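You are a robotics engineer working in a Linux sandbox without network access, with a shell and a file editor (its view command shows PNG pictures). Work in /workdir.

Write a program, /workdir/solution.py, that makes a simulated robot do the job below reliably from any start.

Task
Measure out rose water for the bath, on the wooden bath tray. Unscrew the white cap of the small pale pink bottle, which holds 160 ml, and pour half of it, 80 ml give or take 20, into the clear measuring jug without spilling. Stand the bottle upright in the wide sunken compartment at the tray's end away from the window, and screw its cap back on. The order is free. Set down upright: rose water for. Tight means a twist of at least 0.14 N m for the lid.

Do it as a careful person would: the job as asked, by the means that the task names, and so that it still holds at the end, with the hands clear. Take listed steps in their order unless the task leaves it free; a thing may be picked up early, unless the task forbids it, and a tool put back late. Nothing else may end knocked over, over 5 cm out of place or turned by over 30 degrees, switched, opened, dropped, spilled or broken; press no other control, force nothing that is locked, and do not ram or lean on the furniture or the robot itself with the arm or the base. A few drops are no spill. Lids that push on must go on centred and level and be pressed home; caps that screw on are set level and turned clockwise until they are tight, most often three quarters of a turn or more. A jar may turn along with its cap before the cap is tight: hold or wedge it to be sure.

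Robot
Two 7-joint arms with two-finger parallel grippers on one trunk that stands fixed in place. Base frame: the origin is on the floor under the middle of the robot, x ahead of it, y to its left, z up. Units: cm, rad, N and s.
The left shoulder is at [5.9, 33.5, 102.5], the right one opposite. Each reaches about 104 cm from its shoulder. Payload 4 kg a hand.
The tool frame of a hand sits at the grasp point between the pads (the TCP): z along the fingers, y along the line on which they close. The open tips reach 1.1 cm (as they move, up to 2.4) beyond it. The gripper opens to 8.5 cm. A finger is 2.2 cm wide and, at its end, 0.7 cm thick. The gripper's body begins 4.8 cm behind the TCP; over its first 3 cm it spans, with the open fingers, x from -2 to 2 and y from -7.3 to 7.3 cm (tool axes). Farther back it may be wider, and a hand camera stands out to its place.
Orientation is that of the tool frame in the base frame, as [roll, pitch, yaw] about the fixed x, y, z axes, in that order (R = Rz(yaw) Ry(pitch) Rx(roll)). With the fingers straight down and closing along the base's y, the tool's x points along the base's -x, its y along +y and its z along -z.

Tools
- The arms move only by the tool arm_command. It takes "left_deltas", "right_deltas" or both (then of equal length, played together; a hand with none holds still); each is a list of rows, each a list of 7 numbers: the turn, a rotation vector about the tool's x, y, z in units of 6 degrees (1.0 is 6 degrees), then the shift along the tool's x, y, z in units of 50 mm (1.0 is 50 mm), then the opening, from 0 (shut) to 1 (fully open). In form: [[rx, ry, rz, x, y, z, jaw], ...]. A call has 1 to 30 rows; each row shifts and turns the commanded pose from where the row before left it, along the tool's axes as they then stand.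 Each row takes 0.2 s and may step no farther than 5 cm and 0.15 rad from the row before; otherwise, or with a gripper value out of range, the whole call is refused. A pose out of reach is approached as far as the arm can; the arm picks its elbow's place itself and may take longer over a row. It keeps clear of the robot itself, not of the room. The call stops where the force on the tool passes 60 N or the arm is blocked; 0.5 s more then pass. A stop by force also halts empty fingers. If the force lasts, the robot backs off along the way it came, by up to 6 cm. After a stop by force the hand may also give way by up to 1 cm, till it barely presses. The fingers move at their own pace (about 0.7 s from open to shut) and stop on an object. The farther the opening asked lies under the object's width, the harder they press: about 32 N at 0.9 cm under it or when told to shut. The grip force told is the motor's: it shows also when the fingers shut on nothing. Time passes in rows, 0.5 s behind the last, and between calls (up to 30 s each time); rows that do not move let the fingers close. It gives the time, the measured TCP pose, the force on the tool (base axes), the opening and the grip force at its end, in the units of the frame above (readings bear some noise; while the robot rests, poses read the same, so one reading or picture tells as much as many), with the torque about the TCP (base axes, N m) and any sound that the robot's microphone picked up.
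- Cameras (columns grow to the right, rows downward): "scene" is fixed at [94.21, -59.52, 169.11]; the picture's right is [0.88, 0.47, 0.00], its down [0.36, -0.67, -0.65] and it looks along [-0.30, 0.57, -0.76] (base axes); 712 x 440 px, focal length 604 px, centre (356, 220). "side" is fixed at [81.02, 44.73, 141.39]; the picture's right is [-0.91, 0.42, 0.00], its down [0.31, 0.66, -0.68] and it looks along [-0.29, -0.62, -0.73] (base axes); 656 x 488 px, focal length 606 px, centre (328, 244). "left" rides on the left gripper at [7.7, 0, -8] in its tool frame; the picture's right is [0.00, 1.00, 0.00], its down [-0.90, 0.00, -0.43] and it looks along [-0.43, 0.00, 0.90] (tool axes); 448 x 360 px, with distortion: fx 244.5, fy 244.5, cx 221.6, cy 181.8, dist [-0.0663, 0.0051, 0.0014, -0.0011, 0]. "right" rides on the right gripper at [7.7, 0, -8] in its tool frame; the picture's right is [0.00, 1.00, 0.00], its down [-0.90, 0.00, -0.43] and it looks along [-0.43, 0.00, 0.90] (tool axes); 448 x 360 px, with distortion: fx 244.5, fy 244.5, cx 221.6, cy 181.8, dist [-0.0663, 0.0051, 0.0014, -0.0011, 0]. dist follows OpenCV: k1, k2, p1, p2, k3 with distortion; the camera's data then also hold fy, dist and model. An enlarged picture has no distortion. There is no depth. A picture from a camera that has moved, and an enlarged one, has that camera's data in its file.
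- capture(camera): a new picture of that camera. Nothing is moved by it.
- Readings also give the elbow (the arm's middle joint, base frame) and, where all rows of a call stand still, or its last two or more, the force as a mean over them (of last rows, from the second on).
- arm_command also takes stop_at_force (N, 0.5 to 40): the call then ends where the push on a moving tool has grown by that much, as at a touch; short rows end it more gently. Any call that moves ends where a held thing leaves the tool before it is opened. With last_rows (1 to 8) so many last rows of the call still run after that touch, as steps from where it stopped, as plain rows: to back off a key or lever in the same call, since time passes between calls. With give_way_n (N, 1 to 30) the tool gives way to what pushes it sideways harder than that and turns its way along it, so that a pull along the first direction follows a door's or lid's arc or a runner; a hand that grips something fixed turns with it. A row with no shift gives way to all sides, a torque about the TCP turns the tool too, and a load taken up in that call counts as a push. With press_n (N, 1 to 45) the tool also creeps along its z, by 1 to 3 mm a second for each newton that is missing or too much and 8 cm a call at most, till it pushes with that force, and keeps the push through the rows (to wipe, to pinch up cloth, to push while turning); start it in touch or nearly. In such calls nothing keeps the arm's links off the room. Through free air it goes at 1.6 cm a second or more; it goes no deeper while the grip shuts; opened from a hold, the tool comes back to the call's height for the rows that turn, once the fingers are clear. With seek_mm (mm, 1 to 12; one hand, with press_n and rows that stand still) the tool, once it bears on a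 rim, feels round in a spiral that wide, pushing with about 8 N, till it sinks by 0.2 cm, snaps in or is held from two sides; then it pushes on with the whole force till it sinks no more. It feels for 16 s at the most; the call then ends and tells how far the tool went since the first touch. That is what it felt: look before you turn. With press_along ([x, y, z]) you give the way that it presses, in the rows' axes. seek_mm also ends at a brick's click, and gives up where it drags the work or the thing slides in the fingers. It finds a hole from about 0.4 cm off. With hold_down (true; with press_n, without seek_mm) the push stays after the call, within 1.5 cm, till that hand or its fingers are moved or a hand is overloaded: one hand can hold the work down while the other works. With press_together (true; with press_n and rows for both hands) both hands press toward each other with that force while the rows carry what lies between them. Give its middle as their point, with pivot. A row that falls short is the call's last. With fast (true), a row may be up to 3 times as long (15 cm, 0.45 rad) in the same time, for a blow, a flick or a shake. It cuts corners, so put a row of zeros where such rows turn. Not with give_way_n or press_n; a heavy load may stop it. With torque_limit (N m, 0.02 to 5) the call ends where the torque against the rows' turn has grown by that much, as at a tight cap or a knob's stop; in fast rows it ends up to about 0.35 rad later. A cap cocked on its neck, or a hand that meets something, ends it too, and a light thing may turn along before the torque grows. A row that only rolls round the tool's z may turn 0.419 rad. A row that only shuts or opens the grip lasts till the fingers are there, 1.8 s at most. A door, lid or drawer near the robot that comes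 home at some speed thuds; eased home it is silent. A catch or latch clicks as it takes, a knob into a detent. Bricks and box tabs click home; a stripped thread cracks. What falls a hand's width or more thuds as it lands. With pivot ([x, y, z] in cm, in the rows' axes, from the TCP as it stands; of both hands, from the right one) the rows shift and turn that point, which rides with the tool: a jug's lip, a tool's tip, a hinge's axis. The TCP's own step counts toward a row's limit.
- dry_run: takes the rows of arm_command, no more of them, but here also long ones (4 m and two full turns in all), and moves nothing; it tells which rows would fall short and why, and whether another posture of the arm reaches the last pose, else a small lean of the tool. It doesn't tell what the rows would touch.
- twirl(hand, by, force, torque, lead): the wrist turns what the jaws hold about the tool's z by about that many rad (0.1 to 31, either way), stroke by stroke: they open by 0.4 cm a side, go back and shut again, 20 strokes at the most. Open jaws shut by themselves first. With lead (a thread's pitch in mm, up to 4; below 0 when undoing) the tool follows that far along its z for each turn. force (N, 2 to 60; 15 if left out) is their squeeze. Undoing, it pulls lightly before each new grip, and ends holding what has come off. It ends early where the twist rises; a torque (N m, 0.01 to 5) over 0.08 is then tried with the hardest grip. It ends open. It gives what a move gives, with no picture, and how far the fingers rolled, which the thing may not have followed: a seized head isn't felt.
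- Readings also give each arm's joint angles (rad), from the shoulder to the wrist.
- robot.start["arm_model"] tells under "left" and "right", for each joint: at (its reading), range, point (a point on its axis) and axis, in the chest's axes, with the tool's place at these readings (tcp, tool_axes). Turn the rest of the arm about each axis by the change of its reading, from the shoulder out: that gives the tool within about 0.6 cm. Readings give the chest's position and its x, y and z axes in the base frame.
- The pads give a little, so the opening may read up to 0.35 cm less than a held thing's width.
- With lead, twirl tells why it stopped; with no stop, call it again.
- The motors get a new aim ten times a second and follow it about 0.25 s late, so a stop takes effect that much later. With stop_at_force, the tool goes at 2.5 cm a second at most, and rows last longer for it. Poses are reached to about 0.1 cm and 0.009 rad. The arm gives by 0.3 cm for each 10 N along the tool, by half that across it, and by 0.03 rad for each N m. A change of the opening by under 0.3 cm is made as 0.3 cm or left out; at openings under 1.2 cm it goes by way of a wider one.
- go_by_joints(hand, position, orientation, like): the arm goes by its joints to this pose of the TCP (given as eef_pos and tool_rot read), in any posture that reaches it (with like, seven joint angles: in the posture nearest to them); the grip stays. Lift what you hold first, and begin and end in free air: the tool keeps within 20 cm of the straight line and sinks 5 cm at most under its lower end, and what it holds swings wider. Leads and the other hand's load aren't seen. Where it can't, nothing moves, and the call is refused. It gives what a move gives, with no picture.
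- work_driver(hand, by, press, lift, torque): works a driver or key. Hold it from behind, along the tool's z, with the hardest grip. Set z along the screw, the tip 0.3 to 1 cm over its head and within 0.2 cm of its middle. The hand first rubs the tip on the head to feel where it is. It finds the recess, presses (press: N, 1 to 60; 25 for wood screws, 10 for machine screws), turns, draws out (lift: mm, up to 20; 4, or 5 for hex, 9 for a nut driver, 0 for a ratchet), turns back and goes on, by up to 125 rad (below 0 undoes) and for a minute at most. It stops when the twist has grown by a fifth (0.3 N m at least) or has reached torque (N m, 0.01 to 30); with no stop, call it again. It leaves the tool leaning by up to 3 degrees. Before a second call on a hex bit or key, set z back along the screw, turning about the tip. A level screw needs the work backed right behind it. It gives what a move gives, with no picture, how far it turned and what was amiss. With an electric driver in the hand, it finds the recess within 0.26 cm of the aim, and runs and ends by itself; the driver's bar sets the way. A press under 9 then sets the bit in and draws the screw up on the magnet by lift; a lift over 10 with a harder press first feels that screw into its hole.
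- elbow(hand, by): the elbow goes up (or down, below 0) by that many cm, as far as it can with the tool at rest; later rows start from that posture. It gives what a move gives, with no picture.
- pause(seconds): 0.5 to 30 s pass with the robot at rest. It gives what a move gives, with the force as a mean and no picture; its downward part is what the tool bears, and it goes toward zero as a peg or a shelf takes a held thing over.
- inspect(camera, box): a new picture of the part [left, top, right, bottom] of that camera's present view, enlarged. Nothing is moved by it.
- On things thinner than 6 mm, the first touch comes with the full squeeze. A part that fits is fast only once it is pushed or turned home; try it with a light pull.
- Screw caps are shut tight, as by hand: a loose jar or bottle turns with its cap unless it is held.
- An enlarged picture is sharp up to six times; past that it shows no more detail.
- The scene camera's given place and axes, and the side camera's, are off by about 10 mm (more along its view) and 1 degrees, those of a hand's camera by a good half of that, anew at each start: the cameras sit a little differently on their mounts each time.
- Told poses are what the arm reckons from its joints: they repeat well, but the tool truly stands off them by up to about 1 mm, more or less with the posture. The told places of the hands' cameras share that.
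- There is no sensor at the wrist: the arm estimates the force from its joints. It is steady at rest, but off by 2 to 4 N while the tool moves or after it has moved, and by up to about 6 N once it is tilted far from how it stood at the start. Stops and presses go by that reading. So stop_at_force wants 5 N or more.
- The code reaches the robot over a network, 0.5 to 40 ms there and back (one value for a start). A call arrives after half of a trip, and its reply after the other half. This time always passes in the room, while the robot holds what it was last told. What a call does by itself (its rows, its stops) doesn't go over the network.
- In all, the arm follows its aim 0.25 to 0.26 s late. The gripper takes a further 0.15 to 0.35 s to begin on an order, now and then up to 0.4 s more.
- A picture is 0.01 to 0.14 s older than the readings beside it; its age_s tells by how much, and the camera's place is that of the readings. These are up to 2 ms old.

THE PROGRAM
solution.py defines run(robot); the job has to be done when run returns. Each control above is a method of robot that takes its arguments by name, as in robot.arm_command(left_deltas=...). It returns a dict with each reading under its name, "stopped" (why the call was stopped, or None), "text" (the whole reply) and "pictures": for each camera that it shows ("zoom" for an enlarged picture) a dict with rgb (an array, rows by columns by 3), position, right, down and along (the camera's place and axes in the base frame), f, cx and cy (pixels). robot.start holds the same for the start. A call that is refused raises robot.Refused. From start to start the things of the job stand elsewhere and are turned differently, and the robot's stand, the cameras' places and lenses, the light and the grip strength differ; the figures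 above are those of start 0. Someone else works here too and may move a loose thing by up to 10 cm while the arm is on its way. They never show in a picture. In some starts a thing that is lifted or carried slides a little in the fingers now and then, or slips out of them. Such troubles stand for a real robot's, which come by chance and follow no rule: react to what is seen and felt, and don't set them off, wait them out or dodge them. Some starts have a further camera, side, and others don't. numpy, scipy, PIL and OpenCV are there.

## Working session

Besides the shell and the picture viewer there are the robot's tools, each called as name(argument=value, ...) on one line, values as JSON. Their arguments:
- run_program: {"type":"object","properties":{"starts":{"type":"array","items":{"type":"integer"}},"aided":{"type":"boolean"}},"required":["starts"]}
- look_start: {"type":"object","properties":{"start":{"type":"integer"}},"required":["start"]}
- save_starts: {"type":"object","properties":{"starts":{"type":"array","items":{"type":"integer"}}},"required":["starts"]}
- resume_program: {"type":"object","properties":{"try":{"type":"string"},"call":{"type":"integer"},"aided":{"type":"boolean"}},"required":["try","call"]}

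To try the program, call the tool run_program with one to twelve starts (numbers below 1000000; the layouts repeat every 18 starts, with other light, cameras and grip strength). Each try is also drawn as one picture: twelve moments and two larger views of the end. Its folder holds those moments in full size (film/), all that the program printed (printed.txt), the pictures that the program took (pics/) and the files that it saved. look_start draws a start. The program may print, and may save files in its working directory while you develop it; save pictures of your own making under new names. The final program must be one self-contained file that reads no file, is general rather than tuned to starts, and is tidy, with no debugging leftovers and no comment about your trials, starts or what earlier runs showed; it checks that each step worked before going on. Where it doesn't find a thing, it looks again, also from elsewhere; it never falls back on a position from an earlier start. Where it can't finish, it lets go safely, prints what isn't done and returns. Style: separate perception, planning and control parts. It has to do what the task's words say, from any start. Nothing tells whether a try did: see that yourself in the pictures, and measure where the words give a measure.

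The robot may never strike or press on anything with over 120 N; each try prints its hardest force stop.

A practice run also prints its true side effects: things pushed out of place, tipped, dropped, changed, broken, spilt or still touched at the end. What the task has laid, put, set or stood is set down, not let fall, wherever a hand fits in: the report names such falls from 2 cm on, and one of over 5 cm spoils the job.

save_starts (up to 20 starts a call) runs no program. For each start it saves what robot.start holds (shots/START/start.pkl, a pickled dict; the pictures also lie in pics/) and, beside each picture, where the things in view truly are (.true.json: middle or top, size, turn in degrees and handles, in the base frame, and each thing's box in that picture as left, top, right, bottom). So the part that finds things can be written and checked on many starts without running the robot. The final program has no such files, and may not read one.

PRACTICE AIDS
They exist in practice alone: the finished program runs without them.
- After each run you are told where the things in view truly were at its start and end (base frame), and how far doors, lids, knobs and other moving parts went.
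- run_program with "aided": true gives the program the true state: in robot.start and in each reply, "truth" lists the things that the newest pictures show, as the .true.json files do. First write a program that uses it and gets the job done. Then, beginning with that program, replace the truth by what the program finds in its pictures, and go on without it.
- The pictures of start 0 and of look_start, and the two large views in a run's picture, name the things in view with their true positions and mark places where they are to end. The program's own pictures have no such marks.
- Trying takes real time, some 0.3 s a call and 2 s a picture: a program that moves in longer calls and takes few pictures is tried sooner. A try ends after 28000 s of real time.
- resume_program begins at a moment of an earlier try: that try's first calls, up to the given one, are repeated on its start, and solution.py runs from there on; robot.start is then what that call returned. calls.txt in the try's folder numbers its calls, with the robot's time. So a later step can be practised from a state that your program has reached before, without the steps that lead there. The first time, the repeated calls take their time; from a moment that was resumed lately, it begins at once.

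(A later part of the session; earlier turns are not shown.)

```bash
cd /workdir; wc dev/sol.py; cat dev/build.sh; ls dev; sed -n 1,330p dev/sol.py
```

```text
 1231  6636 57662 dev/sol.py
#!/bin/sh
# build.sh [hook ...] : solution.py = program + logging harness + test hooks
cd /workdir; cat dev/sol.py dev/spy.py > solution.py
for h in "$@"; do cat dev/hook_$h.py >> solution.py; done
python3 -m py_compile solution.py
base.py
brief.sh
build.sh
data.py
e1.py
e2.py
e3.py
e4.py
e5.py
e6.py
e7.py
events.py
hook_bail.py
hook_drag.py
hook_jug.py
hook_redo.py
hook_short.py
kin.py
mont.py
mounts.pkl
off.py
p_view.py
show.py
sol.py
sol_v1.py
spy.py
"""Pours half of the rose water into the measuring jug and stands the closed bottle in the tray's end compartment.

The right hand holds the bottle from the side and the left hand works the cap from above. Things are found by
matching their outlines in the hand cameras' pictures. Units: cm, rad, N and ml; places are in the base frame.
"""

from dataclasses import dataclass, field, replace

import cv2
import numpy as np
from scipy.optimize import least_squares
from scipy.spatial.transform import Rotation

UP = np.array([0.0, 0.0, 1.0])

# The job
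FULL_ML = 160.0
POUR_ML = 80.0
ALLOWED_ML = 20.0
CAP_TORQUE = 0.3

# The bottle; heights are counted from its foot
BOTTLE_RADIUS = 2.4
LABEL_TOP = 9.0
RING_HEIGHT = 13.0
LIP_HEIGHT = 14.8
CAP_HEIGHT = 15.1
BORE_HEIGHTS = (0.3, 9.6, 10.3, 12.6, LIP_HEIGHT)
BORE_RADII = (2.26, 2.26, 2.2, 1.0, 1.0)
THREAD_LEAD_MM = 3.0
BODY_WIDTHS = (4.3, 4.95)
CAP_WIDTHS = (2.3, 3.1)

# The jug and the tray
JUG_HEIGHT = 11.6
JUG_RADIUS = 4.75
BOARD_HEIGHT = 1.8
COMPARTMENT_HALF_LENGTH = 3.6
COMPARTMENT_HALF_WIDTH = 8.5

# The hands
FULL_OPENING = 8.5
CAMERA_PLACE = np.array([7.7, 0.0, -8.0])
CAMERA_SIGHT = np.array([-0.43, 0.0, 0.903])
GRIP_HEIGHT = 7.7
GRIP_PITCH = np.radians(7)
WORK_AZIMUTH = np.radians(30)
BODY_OPENING = 6.6
CAP_OPENING = 4.8
CAP_GRIP_DEPTH = 0.85
STANDOFF = 12.0
CARRY_HEIGHT = BOARD_HEIGHT + 2.0


class Unfinished(Exception):
    """A step failed and could not be put right."""


def unit(vectors):
    return vectors / (np.linalg.norm(vectors, axis=-1, keepdims=True) + 1e-12)


def turn(vector):
    return Rotation.from_rotvec(vector).as_matrix()


def heading(azimuth):
    return np.array([np.cos(azimuth), np.sin(azimuth), 0.0])


def flat(vector):
    return vector * np.array([1.0, 1.0, 0.0])


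# ======================================================================================================
# Perception
# ======================================================================================================


class View:
    """One picture with its camera; `mount` corrects the told place (cm and rad, in the camera's axes)."""

    def __init__(self, picture, mount=np.zeros(6)):
        self.rgb = picture["rgb"]
        self.focal = np.array([picture["f"], picture.get("fy", picture["f"])])
        self.centre = np.array([picture["cx"], picture["cy"]]) - 0.5
        self.dist = np.array(picture.get("dist", np.zeros(5)), float)
        self.told_position = np.array(picture["position"], float)
        told = np.column_stack([picture["right"], picture["down"], picture["along"]])
        self.told_axes = Rotation.from_matrix(told).as_matrix()
        self.remount(mount)
        self._slopes = {}

    def remount(self, mount):
        self.position = self.told_position + self.told_axes @ mount[:3]
        self.axes = self.told_axes @ turn(mount[3:])

    def project(self, points):
        local = (points - self.position) @ self.axes
        depth = np.maximum(local[..., 2], 0.5)
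        x, y = local[..., 0] / depth, local[..., 1] / depth
        k1, k2, p1, p2, _ = self.dist
        r2 = np.minimum(x * x + y * y, 2.5)
        gain = 1 + k1 * r2 + k2 * r2 * r2
        bent = np.stack([x * gain + 2 * p1 * x * y + p2 * (r2 + 2 * x * x),
                         y * gain + p1 * (r2 + 2 * y * y) + 2 * p2 * x * y], -1)
        return bent * self.focal + self.centre

    def camera_rays(self, pixels):
        matrix = np.array([[self.focal[0], 0, self.centre[0]], [0, self.focal[1], self.centre[1]], [0, 0, 1]])
        ideal = cv2.undistortPoints(np.asarray(pixels, float).reshape(-1, 1, 2), matrix, self.dist)[:, 0]
        return unit(np.column_stack([ideal, np.ones(len(ideal))]))

    def slopes(self, blur):
        """Change of log colour across one blur width: rows x columns x (3 along u, 3 along v)."""
        if blur not in self._slopes:
            floor = np.float32(0.08 * np.percentile(self.rgb, 95) + 0.1)
            image = cv2.GaussianBlur(np.log(self.rgb.astype(np.float32) + floor), (0, 0), blur)
            along_v, along_u = np.gradient(image, axis=(0, 1))
            self._slopes[blur] = np.concatenate([along_u, along_v], -1) * np.float32(2.5 * np.hypot(blur, 0.7))
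        return self._slopes[blur]

    def edge_support(self, points, tangents, sides, blur, knee):
        """0 to 1 for each outline point. sides: 1 if the line's left is brighter, -1 if darker, 0 if either."""
        pixels = self.project(points)
        ahead = unit(self.project(points + 0.02 * tangents) - pixels).astype(np.float32)
        slopes = sample(self.slopes(blur), pixels)
        across = slopes[..., :3] * ahead[..., 1:] - slopes[..., 3:] * ahead[..., :1]
        along = slopes[..., :3] * ahead[..., :1] + slopes[..., 3:] * ahead[..., 1:]
        step = np.where(sides == 0, np.sqrt((across ** 2).mean(-1)), sides * across.mean(-1))
        step = np.maximum(step - np.sqrt((along ** 2).mean(-1)), 0)
        return step / (step + knee)


def sample(image, pixels):
    """Bilinear values at the pixels; zero outside the picture."""
    rows, columns = image.shape[:2]
    u, v = pixels[..., 0], pixels[..., 1]
    inside = (u >= 0) & (v >= 0) & (u < columns - 1) & (v < rows - 1)
    u, v = np.where(inside, u, 0), np.where(inside, v, 0)
    i, j = v.astype(int), u.astype(int)
    a, b = (v - i).astype(np.float32)[..., None], (u - j).astype(np.float32)[..., None]
    top = image[i, j] * (1 - b) + image[i, j + 1] * b
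    bottom = image[i + 1, j] * (1 - b) + image[i + 1, j + 1] * b
    return (top * (1 - a) + bottom * a) * inside[..., None]


def landmarks(view):
    """Rays to the picture's distinct spots and their descriptors, leaving out the hand's own open fingers."""
    grey = cv2.cvtColor(view.rgb, cv2.COLOR_RGB2GRAY).astype(np.float32)
    grey = (255 * np.sqrt(grey / (np.percentile(grey, 99.5) + 1)).clip(0, 1)).astype(np.uint8)
    rows, columns = grey.shape
    mask = np.full(grey.shape, 255, np.uint8)
    finger = np.array([[0, 0.75], [0.245, 0.54], [0.37, 0.6], [0.335, 1], [0, 1]])
    for corners in (finger, finger * [-1, 1] + [1, 0]):
        cv2.fillPoly(mask, [np.int32(corners * [columns, rows])], 0)
    mask[int(0.93 * rows):] = 0
    detector = cv2.SIFT_create(1500, contrastThreshold=0.012, enable_precise_upscale=True)
    spots, descriptors = detector.detectAndCompute(grey, mask)
    if len(spots) < 2:
        return None
    rays = view.camera_rays([spot.pt for spot in spots])
    return rays, np.sqrt(descriptors / descriptors.sum(1, keepdims=True))


def ray_gap(first, second, first_rays, second_rays):
    """The angle by which each pair of rays from two views misses each other."""
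    baseline = second.position - first.position
    second_rays = second_rays @ second.axes.T
    first_normals, second_normals = np.cross(baseline, first_rays @ first.axes.T), np.cross(baseline, second_rays)
    size = np.sqrt((first_normals ** 2).sum(1) + (second_normals ** 2).sum(1)) + 1e-9
    return (first_normals * second_rays).sum(1) / size


def calibrate_mount(views):
    """How a hand camera truly sits on its mount: rays to the same spots must meet. Corrects the views too."""
    seen = [(view, *marks) for view in views if (marks := landmarks(view))]
    pairs = []
    for index, (first, first_rays, first_marks) in enumerate(seen):
        for second, second_rays, second_marks in seen[:index]:
            likeness = first_marks @ second_marks.T
            partner = likeness.argmax(1)
            unlike = np.sqrt(np.maximum(2 - 2 * np.partition(likeness, -2, axis=1)[:, -2:], 0))
            good = (likeness.argmax(0)[partner] == np.arange(len(partner))) & (unlike[:, 1] < 0.85 * unlike[:, 0])
            good &= np.abs(ray_gap(first, second, first_rays, second_rays[partner])) < 0.06
            pairs.append((first, second, first_rays[good], second_rays[partner[good]]))
    spread = np.array([1, 1, 1, 0.02, 0.02, 0.02])

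    def residuals(mount, noise):
        for view in views:
            view.remount(mount)
        gaps = np.concatenate([ray_gap(*pair) for pair in pairs] + [np.zeros(1)]) / noise
        return np.concatenate([np.sign(gaps) * np.sqrt(np.log1p(gaps ** 2)), mount / spread])

    mount = np.zeros(6)
    for noise in (0.02, 0.008, 0.003, 0.0015):
        mount = least_squares(residuals, mount, args=(noise,), x_scale=spread).x
    for view in views:
        view.remount(mount)
    return mount


@dataclass
class RoundOutline:
    """The outline of a round thing; a guess is the point of its axis at height 0.

    arcs: (height, radius, first and last degree from the side that faces the eye, points, side)
    walls: (lower height and radius, upper height and radius, points, side)
    knee: the step in log brightness that counts as half an edge
    enough: the support from which the thing counts as seen
    lean: the turn from upright to how it stands
    """

    arcs: list
    walls: list
    knee: float
    enough: float
    lean: np.ndarray = field(default_factory=lambda: np.eye(3))

    def __call__(self, guesses, eye):
        sight = (eye - guesses) @ self.lean
        distance = np.linalg.norm(sight[:, :2], axis=1, keepdims=True) + 1e-6
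        front = (flat(sight) / distance)[:, None]
        flank = np.cross(UP, front)
        points, tangents, sides = [], [], []

        def add(height, radius, angle, forward, rise, spread, side):
            outward = np.cos(angle)[..., None] * front + np.sin(angle)[..., None] * flank
            points.append(height[..., None] * UP + radius[..., None] * outward)
            tangents.append(forward * np.cross(UP, outward) + rise * UP + spread * outward)
            sides.append(np.full(len(height), side))

        for height, radius, first, last, count, side in self.arcs:
            angle = np.radians(spaced(first, last, count))
            add(np.full(count, height), np.full(count, radius), angle[None], 1, 0, 0, side)
        for (low, low_radius), (high, high_radius), count, side in self.walls:
            flare = (high_radius - low_radius) / (high - low)
            height, radius = spaced(low, high, count), spaced(low_radius, high_radius, count)
            angle = np.arccos(np.clip((radius + flare * (sight[:, 2:] - height)) / distance, -1, 1))
            for sense in (1, -1):
                add(height, radius, sense * angle, 0, sense, sense * flare, side)
        points, tangents = (np.concatenate(vectors, 1) @ self.lean.T for vectors in (points, tangents))
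        return guesses[:, None] + points, tangents, np.concatenate(sides)


@dataclass
class SwingingOutline:
    """A round outline that swings about a pivot; a guess is its offset from the pivot when upright, and the angle."""

    outline: RoundOutline
    pivot: np.ndarray
    hinge: np.ndarray

    def __post_init__(self):
        self.knee, self.enough = self.outline.knee, self.outline.enough

    def __call__(self, guesses, eye):
        back = turn(-guesses[:, 3:] * self.hinge)
        points, tangents, sides = self.outline(guesses[:, :3], back @ (eye - self.pivot))
        return self.pivot + points @ back, tangents @ back, sides


@dataclass
class StraightOutline:
    """The outline of a level thing with straight edges; a guess is its origin and its yaw.

    edges: (degrees that it faces, distance from the origin, first and last cm along it, points, side,
            its height as seen from within, and as seen from without)
    """

    edges: list
    knee: float
    enough: float

    def __call__(self, guesses, eye):
        points, tangents, sides = [], [], []
        for facing, distance, first, last, count, side, from_within, from_without in self.edges:
            yaw = guesses[:, 3] + np.radians(facing)
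            outward = np.column_stack([np.cos(yaw), np.sin(yaw), np.zeros(len(yaw))])
            forward = np.cross(UP, outward)[:, None]
            middle = guesses[:, :3] + distance * outward
            outside = ((eye - middle) * outward).sum(1, keepdims=True) > 0
            middle = middle + UP * np.where(outside, from_without, from_within)
            points.append(middle[:, None] + spaced(first, last, count)[:, None] * forward)
            tangents.append(np.repeat(forward, count, 1))
            sides.append(np.full(count, side))
        return np.concatenate(points, 1), np.concatenate(tangents, 1), np.concatenate(sides)


# The tray's origin is the middle of the compartment's floor; the jug's is its foot; the cap's is its top.
TRAY_RIM = [(-90, 11.45, -8.5, 20, 16, -1, 2.5, -1), (90, 11.45, -20, 8.5, 16, -1, 2.5, -1),
            (180, 8.7, -11.4, 11.4, 16, -1, 2.5, -1)]
TRAY_BARS = [(180, 7.55, -10, 10, 10, -1, 2.5, 2.5), (180, 5.2, -9, 9, 10, 1, 2.5, 2.5),
             (180, 4.1, -9, 9, 10, -1, 2.5, 2.5)]
TRAY_AFAR = StraightOutline(TRAY_RIM, knee=0.4, enough=0.42)
TRAY = StraightOutline(TRAY_RIM + TRAY_BARS, knee=0.3, enough=0.38)
JUG = RoundOutline([(JUG_HEIGHT, JUG_RADIUS, 0, 360, 32, 0), (0.2, 3.8, -80, 80, 12, 1)],
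                   [((0.5, 3.85), (11.4, JUG_RADIUS), 10, 0)], knee=0.15, enough=0.42)
CAP_AFAR = RoundOutline([(0, 1.38, 90, 270, 14, 1), (-1.6, 1.4, -80, 80, 10, 1)],
                        [((-1.5, 1.4), (-0.1, 1.4), 2, 1)], knee=0.25, enough=0.48)
RING_AFAR = RoundOutline([(0, 1.39, 0, 360, 24, 1), (0.1, 1.1, -90, 90, 10, -1)], [], knee=0.2, enough=0.4)
CAP = RoundOutline([(-0.03, 1.35, 95, 265, 16, 0), (-1.6, 1.36, -80, 80, 14, 1)],
                   [((-1.5, 1.38), (-0.15, 1.38), 8, 0)], knee=0.15, enough=0.45)
CAP_FROM_ABOVE = RoundOutline([(-0.05, 1.38, 0, 360, 32, 0), (-1.6, 1.36, -70, 70, 8, 0)],
                              [((-1.5, 1.38), (-0.15, 1.38), 3, 0)], knee=0.15, enough=0.52)
RING = RoundOutline([(-0.1, 1.39, -85, 85, 20, 1), (0.05, 1.39, 85, 125, 4, 1), (0.05, 1.39, -125, -85, 4, 1),
                     (0.1, 1.13, -75, 75, 12, -1)],
                    [((0.3, 1.1), (1.7, 1.1), 4, 0), ((-2.5, 2.3), (-0.5, 1.22), 6, 0)], knee=0.12, enough=0.4)


def spaced(first, last, count):
    return first + (last - first) * (np.arange(count) + 0.5) / count


def lattice(counts):
    """All whole-number points that lie no farther from zero than the counts."""
    lines = [np.arange(-count, count + 1.0) for count in np.floor(np.asarray(counts) + 1e-6)]
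    return np.stack(np.meshgrid(*lines, indexing="ij"), -1).reshape(-1, len(lines))


def support(views, outline, guesses, blur):
    """The mean edge support of each guess over all views."""
    scores = np.zeros(len(guesses))
    for first in range(0, len(guesses), 1500):
        part = slice(first, first + 1500)
        for view in views:
            scores[part] += view.edge_support(*outline(guesses[part], view.position), blur, outline.knee).mean(1)
    return scores / len(views)
```

```bash
cd /workdir; sed -n 330,760p dev/sol.py
```

```text
def search(views, outline, centre, reach, grain, axes, blurs=(2, 1)):
    """The best supported place of an outline in a box, or None if even that is too weak.

    The box has the half sizes `reach` along `axes`. Guesses are spread over it in the steps that are the columns
    of `grain`; the leading ones then climb to their summits, in a blurred picture first and a sharp one last.
    """
    def score(cells, blur):
        offsets = cells @ grain.T
        inside = (np.abs(offsets) <= np.add(reach, 1e-6)).all(1)
        scores = np.full(len(cells), -1.0)
        scores[inside] = support(views, outline, centre + offsets[inside] @ axes.T, blur)
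        return scores

    def climb(cell, size, blur):
        moves = lattice(np.ones(len(cell)))
        for stride in size / np.array([1, 2, 4, 8]):
            for _ in range(8):
                scores = score(cell + stride * moves, blur)
                if scores.max() <= scores[len(moves) // 2]:
                    break
                cell = cell + stride * moves[scores.argmax()]
        return cell, scores.max()

    cells = lattice(np.abs(np.linalg.inv(grain)) @ reach)
    coarse = score(cells, blurs[0])
    summits = []
    while len(summits) < 6 and coarse.max() >= 0:
        cell = cells[coarse.argmax()]
        coarse[(np.abs(cells - cell) <= 2).all(1)] = -1
        summits.append(climb(climb(cell, 0.5, blurs[0])[0], 0.25, blurs[1]))
    cell, best = max(summits, key=lambda summit: summit[1])
    return centre + axes @ grain @ cell if best >= outline.enough else None


@dataclass
class Tray:
    """The tray's end compartment: the middle of its floor, and the way that the tray runs."""

    centre: np.ndarray
    yaw: float

    @property
    def axes(self):
        return turn(self.yaw * UP)

    def point(self, along, across, height=0.0):
        return self.centre + self.axes @ np.array([along, across, height])

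    def local(self, point):
        return (point - self.centre) @ self.axes

    def sunken_at(self, point):
        along, across, _ = np.abs(self.local(point))
        return along < COMPARTMENT_HALF_LENGTH - 1.2 and across < COMPARTMENT_HALF_WIDTH - 1.2

    def ground_under(self, point):
        along, across, _ = self.local(point)
        return self.point(along, across, 0 if abs(along) < COMPARTMENT_HALF_LENGTH else BOARD_HEIGHT)


def find_tray_afar(views):
    """The tray's near end, roughly, anywhere within the arms' reach ahead of the robot."""
    found = search(views, TRAY_AFAR, np.array([66.0, 0, 57, 0]), [24, 24, 4, 0.25],
                   np.diag([1.5, 1.5, 3, 0.08]), np.eye(4), blurs=(4, 2))
    return None if found is None else Tray(found[:3], found[3])


def find_tray(views, rough):
    found = search(views, TRAY, np.append(rough.centre, rough.yaw), [3, 2.1, 3, 0.06],
                   np.diag([0.5, 0.7, 1, 0.03]), np.eye(4))
    return None if found is None else Tray(found[:3], found[3])


def find_jug(views, tray):
    """The foot of the jug, anywhere on the tray's near part."""
    return search(views, JUG, tray.point(12, 0, BOARD_HEIGHT), [18, 12, 0.9], np.diag([0.6, 0.6, 1]), tray.axes)


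def shows_jug(view, foot, enough):
    """Whether a single view shows the jug within 2 cm of its place."""
    return search([view], replace(JUG, enough=enough), foot, [2, 2, 0.9], np.diag([0.6, 0.6, 0.9]), np.eye(3)) is not None


def find_bottle(views, tray, closed):
    """The foot of the standing bottle, anywhere on the tray's near part, going by its cap or its neck ring."""
    outline, height = (CAP_AFAR, CAP_HEIGHT) if closed else (RING_AFAR, RING_HEIGHT)
    centre = tray.point(10, 0, height + BOARD_HEIGHT / 2)
    found = search(views, outline, centre, [18, 12, 1.5], np.diag([0.5, 0.5, BOARD_HEIGHT / 2]), tray.axes)
    return None if found is None else found - height * UP


def find_close_by(view, outline, expected, reach):
    """A small thing in one close view; `reach` is how far it may be off: away from the eye, sideways and up."""
    sight = expected - view.position
    distance = np.linalg.norm(sight)
    away = unit(flat(sight))
    axes = np.column_stack([away, np.cross(UP, away), UP])
    along, sideways = sight @ axes / distance, np.array([0.0, 1.0, 0.0])
    fine = 3 * distance / view.focal[0]
    grain = np.column_stack([min(0.7 * fine * distance, 0.6) * along, fine * sideways, fine * np.cross(along, sideways)])
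    return search([view], outline, expected, reach, grain, axes, blurs=(2.5, 1))


def find_swung_bottle(view, pads, hinge):
    """The foot and the axis of a closed bottle that has slid down and swung about the pads' line; or None."""
    axes = np.eye(4)
    axes[:3, :3] = np.column_stack([np.cross(hinge, UP), hinge, UP])
    centre = np.array([0, 0, CAP_HEIGHT - GRIP_HEIGHT - 1.4, 0])
    found = search([view], SwingingOutline(CAP_FROM_ABOVE, pads, hinge), centre, [0.15, 0.3, 2.3, 0.85],
                   np.diag([0.2, 0.1, 0.12, 0.03]), axes, blurs=(3, 1.5))
    if found is None:
        return None
    swing = turn(found[3] * hinge)
    return pads + swing @ (found[:3] - CAP_HEIGHT * UP), swing[:, 2]


def find_level(view, foot, highest):
    """How high the liquid stands in the upright bottle, or None: its far edge is an arc with a calm disc under it."""
    heights = np.arange(1.5, highest, 0.05)
    edges = np.array([support([view], RoundOutline([(height, radius, 125, 235, 40, 0)], [], 0.08, 0), foot[None], 1.5)[0]
                      for height, radius in zip(heights, np.interp(heights, BORE_HEIGHTS, BORE_RADII))])
    scores = np.array([edges[i] - edges[i - 28:i - 6].mean() if i >= 28 else 0 for i in range(len(heights))])
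    scores[np.abs(heights - LABEL_TOP) < 0.4] = 0
    return heights[scores.argmax()] if scores.max() > 0.4 else None


# ======================================================================================================
# Planning
# ======================================================================================================


class ArmModel:
    """The kinematics of one arm, used to choose postures and to keep within reach."""

    def __init__(self, start, side):
        model = start["arm_model"][side]
        chest_axes, chest = np.array(start["chest axes"]).T, np.array(start["chest position"])
        self.rest, self.ranges = np.array(model["at"]), np.array(model["range"])
        self.points = np.array(model["point"]) @ chest_axes.T + chest
        self.pivots = unit(np.array(model["axis"]) @ chest_axes.T)
        self.tcp = chest_axes @ np.array(model["tcp"]) + chest
        self.tool_axes = chest_axes @ np.array(model["tool_axes"]).T
        self.shoulder, elbow, wrist = self.points[[1, 3, 5]]
        self.span = np.linalg.norm(elbow - self.shoulder) + np.linalg.norm(wrist - elbow)
        self.hand_length = np.linalg.norm(self.tcp - wrist)

    def forward(self, joints):
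        """The tool's position and axes, and each joint's point and axis."""
        axes, shift, points, pivots = np.eye(3), np.zeros(3), [], []
        for point, pivot, angle in zip(self.points, self.pivots, joints - self.rest):
            points.append(axes @ point + shift)
            pivots.append(axes @ pivot)
            axes = axes @ turn(pivot * angle)
            shift = points[-1] - axes @ point
        return axes @ self.tcp + shift, axes @ self.tool_axes, np.array(points), np.array(pivots)

    def posture(self, position, axes, seed):
        """Joint angles for a pose, near the seed and with the elbow high in front of the shoulder."""
        elbow = self.shoulder + [24, 0, 38]
        joints = np.array(seed, float)
        for _ in range(120):
            tcp, tool_axes, points, pivots = self.forward(joints)
            error = np.append((position - tcp) / 30, Rotation.from_matrix(axes @ tool_axes.T).as_rotvec())
            jacobian = np.vstack([np.cross(pivots, tcp - points).T / 30, pivots.T])
            lifting = np.append(np.cross(pivots[:3], points[3] - points[:3]) @ (elbow - points[3]) / 900, np.zeros(4))
            change = jacobian.T @ np.linalg.solve(jacobian @ jacobian.T + 1e-4 * np.eye(6), error)
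            change += 0.3 * (lifting - np.linalg.pinv(jacobian) @ jacobian @ lifting)
            joints = np.clip(joints + change / max(1, 5 * np.abs(change).max()), *self.ranges.T)
        return joints

    def slack(self, position, fingers):
        """How much farther the wrist could reach with the TCP here and the fingers pointing that way."""
        return self.span - np.linalg.norm(position - self.hand_length * fingers - self.shoulder)


def side_axes(azimuth, pitch=GRIP_PITCH):
    """Tool axes with the fingers along the azimuth, dipped by the pitch, and the camera on top."""
    fingers = np.cos(pitch) * heading(azimuth) - np.sin(pitch) * UP
    closing = heading(azimuth - np.pi / 2)
    return np.column_stack([np.cross(closing, fingers), closing, fingers])


def down_axes(azimuth):
    """Tool axes with the fingers straight down and the camera toward the azimuth."""
    return side_axes(azimuth, np.pi / 2)


def tipping(direction, angle):
    """The turn that tips an upright thing toward a level direction."""
    return turn(angle * np.cross(UP, direction))


def aimed(axes, target, distance):
    """The pose with these axes from which the hand's camera looks at the target."""
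    return target - axes @ (distance * CAMERA_SIGHT + CAMERA_PLACE), axes


def survey_poses(tray):
    """Views of the tray's near end for the right hand, from well-spread sides, ending low and level."""
    camera_dip = np.arctan2(-CAMERA_SIGHT[0], CAMERA_SIGHT[2])
    return [aimed(side_axes(tray.yaw + np.radians(azimuth), np.radians(dip) - camera_dip), tray.point(9, -2, 3), far)
            for azimuth, dip, far in ((0, 88, 40), (70, 80, 38), (45, 62, 38), (5, 58, 36), (28, 45, 35))]


def jug_watch_pose(jug, azimuth):
    """Where the left hand waits with the cap: clear of the pour, its camera on the jug."""
    axes = tipping(heading(azimuth), -np.radians(30)) @ down_axes(azimuth + np.pi)
    return aimed(axes, jug + (JUG_HEIGHT + 8) * UP, 33)


def jug_clearance(places, azimuths, opening, jug):
    """The gap between the jug and the bottle with the right hand round it, for each place and azimuth."""
    pad = opening / 2
    flank = np.array([(1.6, pad + 0.8), (-1, pad + 1.3), (-3, pad + 2.4), (-5, 7.3), (-8, 7.3), (-14, 4.5)])
    hand = np.vstack([flank, flank * [1, -1]])
    to_jug = (jug - places)[..., :2]
    ahead = to_jug[..., 0] * np.cos(azimuths) + to_jug[..., 1] * np.sin(azimuths)
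    aside = to_jug[..., 1] * np.cos(azimuths) - to_jug[..., 0] * np.sin(azimuths)
    to_hand = np.hypot(ahead[..., None] - hand[:, 0], aside[..., None] - hand[:, 1]).min(-1)
    return np.minimum(to_hand, np.hypot(ahead, aside) - BOTTLE_RADIUS) - JUG_RADIUS


def grasp_azimuth(foot, jug):
    """The way to come at the bottle: clear of the jug, and else as near to the working azimuth as can be."""
    def cost(azimuth):
        run_in = foot - np.arange(0, 13)[:, None] * heading(azimuth)
        return 2 * abs(azimuth - WORK_AZIMUTH) - min(jug_clearance(run_in, azimuth, BODY_OPENING, jug).min(), 1.5)

    return min(np.radians(np.arange(5, 51, 5)), key=cost)


def carry_route(start, azimuth, end, tray, jug):
    """Places and azimuths that take the bottle round the jug; None where there is no room beside it."""
    share = np.linspace(0, 1, 9)
    azimuths = np.append(np.full(len(share), azimuth), azimuth + share * (WORK_AZIMUTH - azimuth))

    def through(corner):
        return np.vstack([start + share[:, None] * (corner - start), corner + share[:, None] * (end - corner)])

    def clearance(places):
        return jug_clearance(places, azimuths, 2 * BOTTLE_RADIUS, jug)

    def cost(places):
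        length = np.linalg.norm(np.diff(places, axis=0), axis=1).sum()
        return length + 5 * (np.maximum(3 - clearance(places), 0) ** 2).sum()

    corners = [tray.point(along, across) for along in range(-2, 13, 2) for across in range(-8, 9, 2)]
    places = min((through(corner) for corner in corners), key=cost)
    return list(zip(places, azimuths)) if clearance(places).min() > 0 else None


def standing_spot(tray, jug, left_arm):
    """A place in the compartment that the left hand reaches, and the turn by which the bottle must lean for it."""
    def plan(across):
        spot = tray.point(-0.2, across)
        inward = unit(flat(left_arm.shoulder - spot))
        for angle in np.radians(np.arange(0, 8.1, 0.5)):
            lean = tipping(inward, angle)
            if left_arm.slack(spot + lean[:, 2] * (CAP_HEIGHT + 4), -lean[:, 2]) > 1.3:
                break
        crowding = max(2 - jug_clearance(spot, WORK_AZIMUTH, BODY_OPENING, jug), 0)
        return np.degrees(angle) + 0.05 * abs(across) + 10 * crowding, spot, lean

    return min(map(plan, np.linspace(-5, 5, 11)), key=lambda choice: choice[0])[1:]


def firm_place(tray, foot):
    """The nearest place where the bottle stands with its whole foot, on the board or else in the compartment."""
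    along, across, _ = tray.local(foot)
    if along > COMPARTMENT_HALF_LENGTH + BOTTLE_RADIUS:
        return tray.ground_under(foot)
    return tray.point(np.clip(along, -0.4, 0.4), np.clip(across, -5.3, 5.3))


def free_place(tray, things):
    """A place on the tray's near end that is far from the things."""
    places = [tray.ground_under(tray.point(along, across)) for along in (0, 7) for across in (-6.5, 0, 6.5)]
    return max(places, key=lambda place: min(np.linalg.norm(place - thing) for thing in things))


def liquid_below(tilt, surface):
    """The ml inside the tilted bottle that lie under a level plane `surface` cm above the middle of its foot."""
    heights = spaced(BORE_HEIGHTS[0], LIP_HEIGHT, 290)
    radii = np.interp(heights, BORE_HEIGHTS, BORE_RADII)
    chord = np.clip((surface - heights * np.cos(tilt)) / (radii * max(np.sin(tilt), 1e-6)), -1, 1)
    areas = radii ** 2 * (np.pi - np.arccos(chord) + chord * np.sqrt(1 - chord ** 2))
    return areas.sum() * (heights[1] - heights[0])


def pour_tilt(keep):
    """The tilt at which the stream dies down with `keep` ml left, standing a little above the lip."""
    tilts = np.radians(np.arange(100, 55, -0.25))
    kept = [liquid_below(tilt, LIP_HEIGHT * np.cos(tilt) - BORE_RADII[-1] * np.sin(tilt) + 0.3) for tilt in tilts]
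    return np.interp(keep, kept, tilts)


def pour_pose(jug, tilt, held_foot, held_axis):
    """The right hand's pose at one tilt of the pour; the bottle's foot and axis are given in the tool's axes."""
    azimuth = np.radians(20)
    toward = heading(azimuth + np.pi / 2)
    upright = side_axes(azimuth, np.arctan2(-held_axis[2], held_axis[0]))
    lip = held_foot + LIP_HEIGHT * held_axis + BORE_RADII[-1] * toward @ upright
    back = np.interp(np.degrees(tilt), [0, 40, 60], [8, 4, 1.8])
    above = np.interp(np.degrees(tilt), [0, 40, 60, 75, 90], [16.3, 11, 7, 4.5, 3])
    axes = tipping(toward, tilt) @ upright
    return jug - back * toward + (JUG_HEIGHT + above) * UP - axes @ lip, axes


# ======================================================================================================
# Control
# ======================================================================================================


class Hand:
    """One arm with its gripper and camera."""

    def __init__(self, robot, side):
        self.robot, self.side = robot, side
        self.model = ArmModel(robot.start, side)
        self.opening = FULL_OPENING
        self.mount = np.zeros(6)
        self.note(robot.start)
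        self.start_pose = self.position, self.axes

    def note(self, reply):
        self.position = np.array(reply[self.side + "_eef_pos"], float)
        self.axes = Rotation.from_euler("xyz", reply[self.side + "_tool_rot"]).as_matrix()
        self.width = reply[self.side + "_width"]
        self.joints = reply[self.side + "_joint angles"]
        return reply

    def local(self, point):
        return (point - self.position) @ self.axes

    def world(self, point):
        return self.position + self.axes @ point

    def holds(self, widths):
        return self.opening == 0 and widths[0] < self.width < widths[1]

    def follow(self, poses, **options):
        """Passes through the poses, one in each row. Returns why it was stopped, or None."""
        for first in range(0, len(poses), 30):
            position, axes, rows = self.position, self.axes, []
            for next_position, next_axes in poses[first:first + 30]:
                twist = Rotation.from_matrix(axes.T @ next_axes).as_rotvec() / np.radians(6)
                shift = (next_position - position) @ axes / 5
                rows.append([float(value) for value in (*twist, *shift, self.opening / FULL_OPENING)])
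                position, axes = next_position, next_axes
            reply = self.note(self.robot.arm_command(**{self.side + "_deltas": rows}, **options))
            if reply["stopped"]:
                return reply["stopped"]
        return None

    def travel(self, corners, step=2.0, **options):
        """Goes along straight lines from pose to pose. Returns why it was stopped, or None."""
        poses = [(self.position, self.axes)]
        for position, axes in corners:
            start, start_axes = poses[-1]
            twist = Rotation.from_matrix(start_axes.T @ axes).as_rotvec()
            count = int(np.ceil(max(np.linalg.norm(position - start) / step, np.linalg.norm(twist) / 0.12, 1)))
            poses += [(start + share * (position - start), start_axes @ turn(share * twist))
                      for share in np.arange(1, count + 1) / count]
        return self.follow(poses[1:], **options)

    def shift(self, vector, step=2.0):
        """Goes by a vector, or as far as it can. Returns why it was stopped, or None."""
        return self.travel([(self.position + vector, self.axes)], step)

    def move(self, position, axes=None, step=2.0):
        """Goes straight to a pose through free air."""
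        stopped = self.travel([(position, self.axes if axes is None else axes)], step)
        if stopped or np.linalg.norm(self.position - position) > 1.0:
            raise Unfinished(f"the {self.side} hand did not get where it was sent ({stopped or 'out of reach'})")

    def swing(self, position, axes, seed):
        """Goes to a pose by the joints, in a posture like the seed with the elbow high."""
        like = self.model.posture(position, axes, seed)
        orientation = Rotation.from_matrix(axes).as_euler("xyz")
        reply = self.note(self.robot.go_by_joints(hand=self.side, position=position.tolist(),
                                                  orientation=orientation.tolist(), like=like.tolist()))
        if reply["stopped"]:
            raise Unfinished(f"the {self.side} arm was stopped on its way ({reply['stopped']})")

    def feel_toward(self, position):
        """Creeps toward a position; True if it touched something on the way."""
        return self.travel([(position, self.axes)], step=0.2, stop_at_force=6) is not None

    def stay(self, rows, **options):
        return self.follow([(self.position, self.axes)] * rows, **options)

    def grip(self, opening):
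        self.opening = opening
        self.stay(1)

    def twirl(self, sense, **options):
        """Turns the cap along its thread till something ends that. Returns the angle and why it ended, or None."""
        rolled = 0.0
        for _ in range(3):
            reply = self.note(self.robot.twirl(hand=self.side, by=7.0 * sense, lead=THREAD_LEAD_MM * sense, **options))
            self.opening = 0 if self.width < CAP_WIDTHS[1] else CAP_OPENING
            rolled += reply["fingers rolled"]
            if reply["stopped"]:
                break
        return abs(rolled), reply["stopped"] or ""

    def look(self):
        return View(self.robot.capture(camera=self.side)["pictures"][self.side], self.mount)

    def zoom(self, point, half_height):
        """An enlarged picture of what lies round a point; the hand's first picture serves to frame it."""
        first = View(self.robot.start["pictures"][self.side], self.mount)
        point = self.start_pose[0] + self.start_pose[1] @ self.local(point)
        size = np.array(first.rgb.shape[1::-1], float)
        half = min(half_height * first.focal[0] / np.linalg.norm(point - first.position) / size[1], 0.5) * size
        middle = np.clip(first.project(point), half, size - half)
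        box = [int(value) for value in (*(middle - half), *(middle + half))]
        return View(self.robot.inspect(camera=self.side, box=box)["pictures"]["zoom"], self.mount)

    def find(self, outline, expected, reach):
        """Looks for a small thing near where it is expected; returns its place, or None."""
        return find_close_by(self.zoom(expected, max(reach[1:]) + 2.8), outline, expected, reach)


class Scene:
    """Where the tray and the jug are, as the right hand's camera finds them."""

    def __init__(self, hand):
        self.hand = hand
        self.tray = self.jug = None
```

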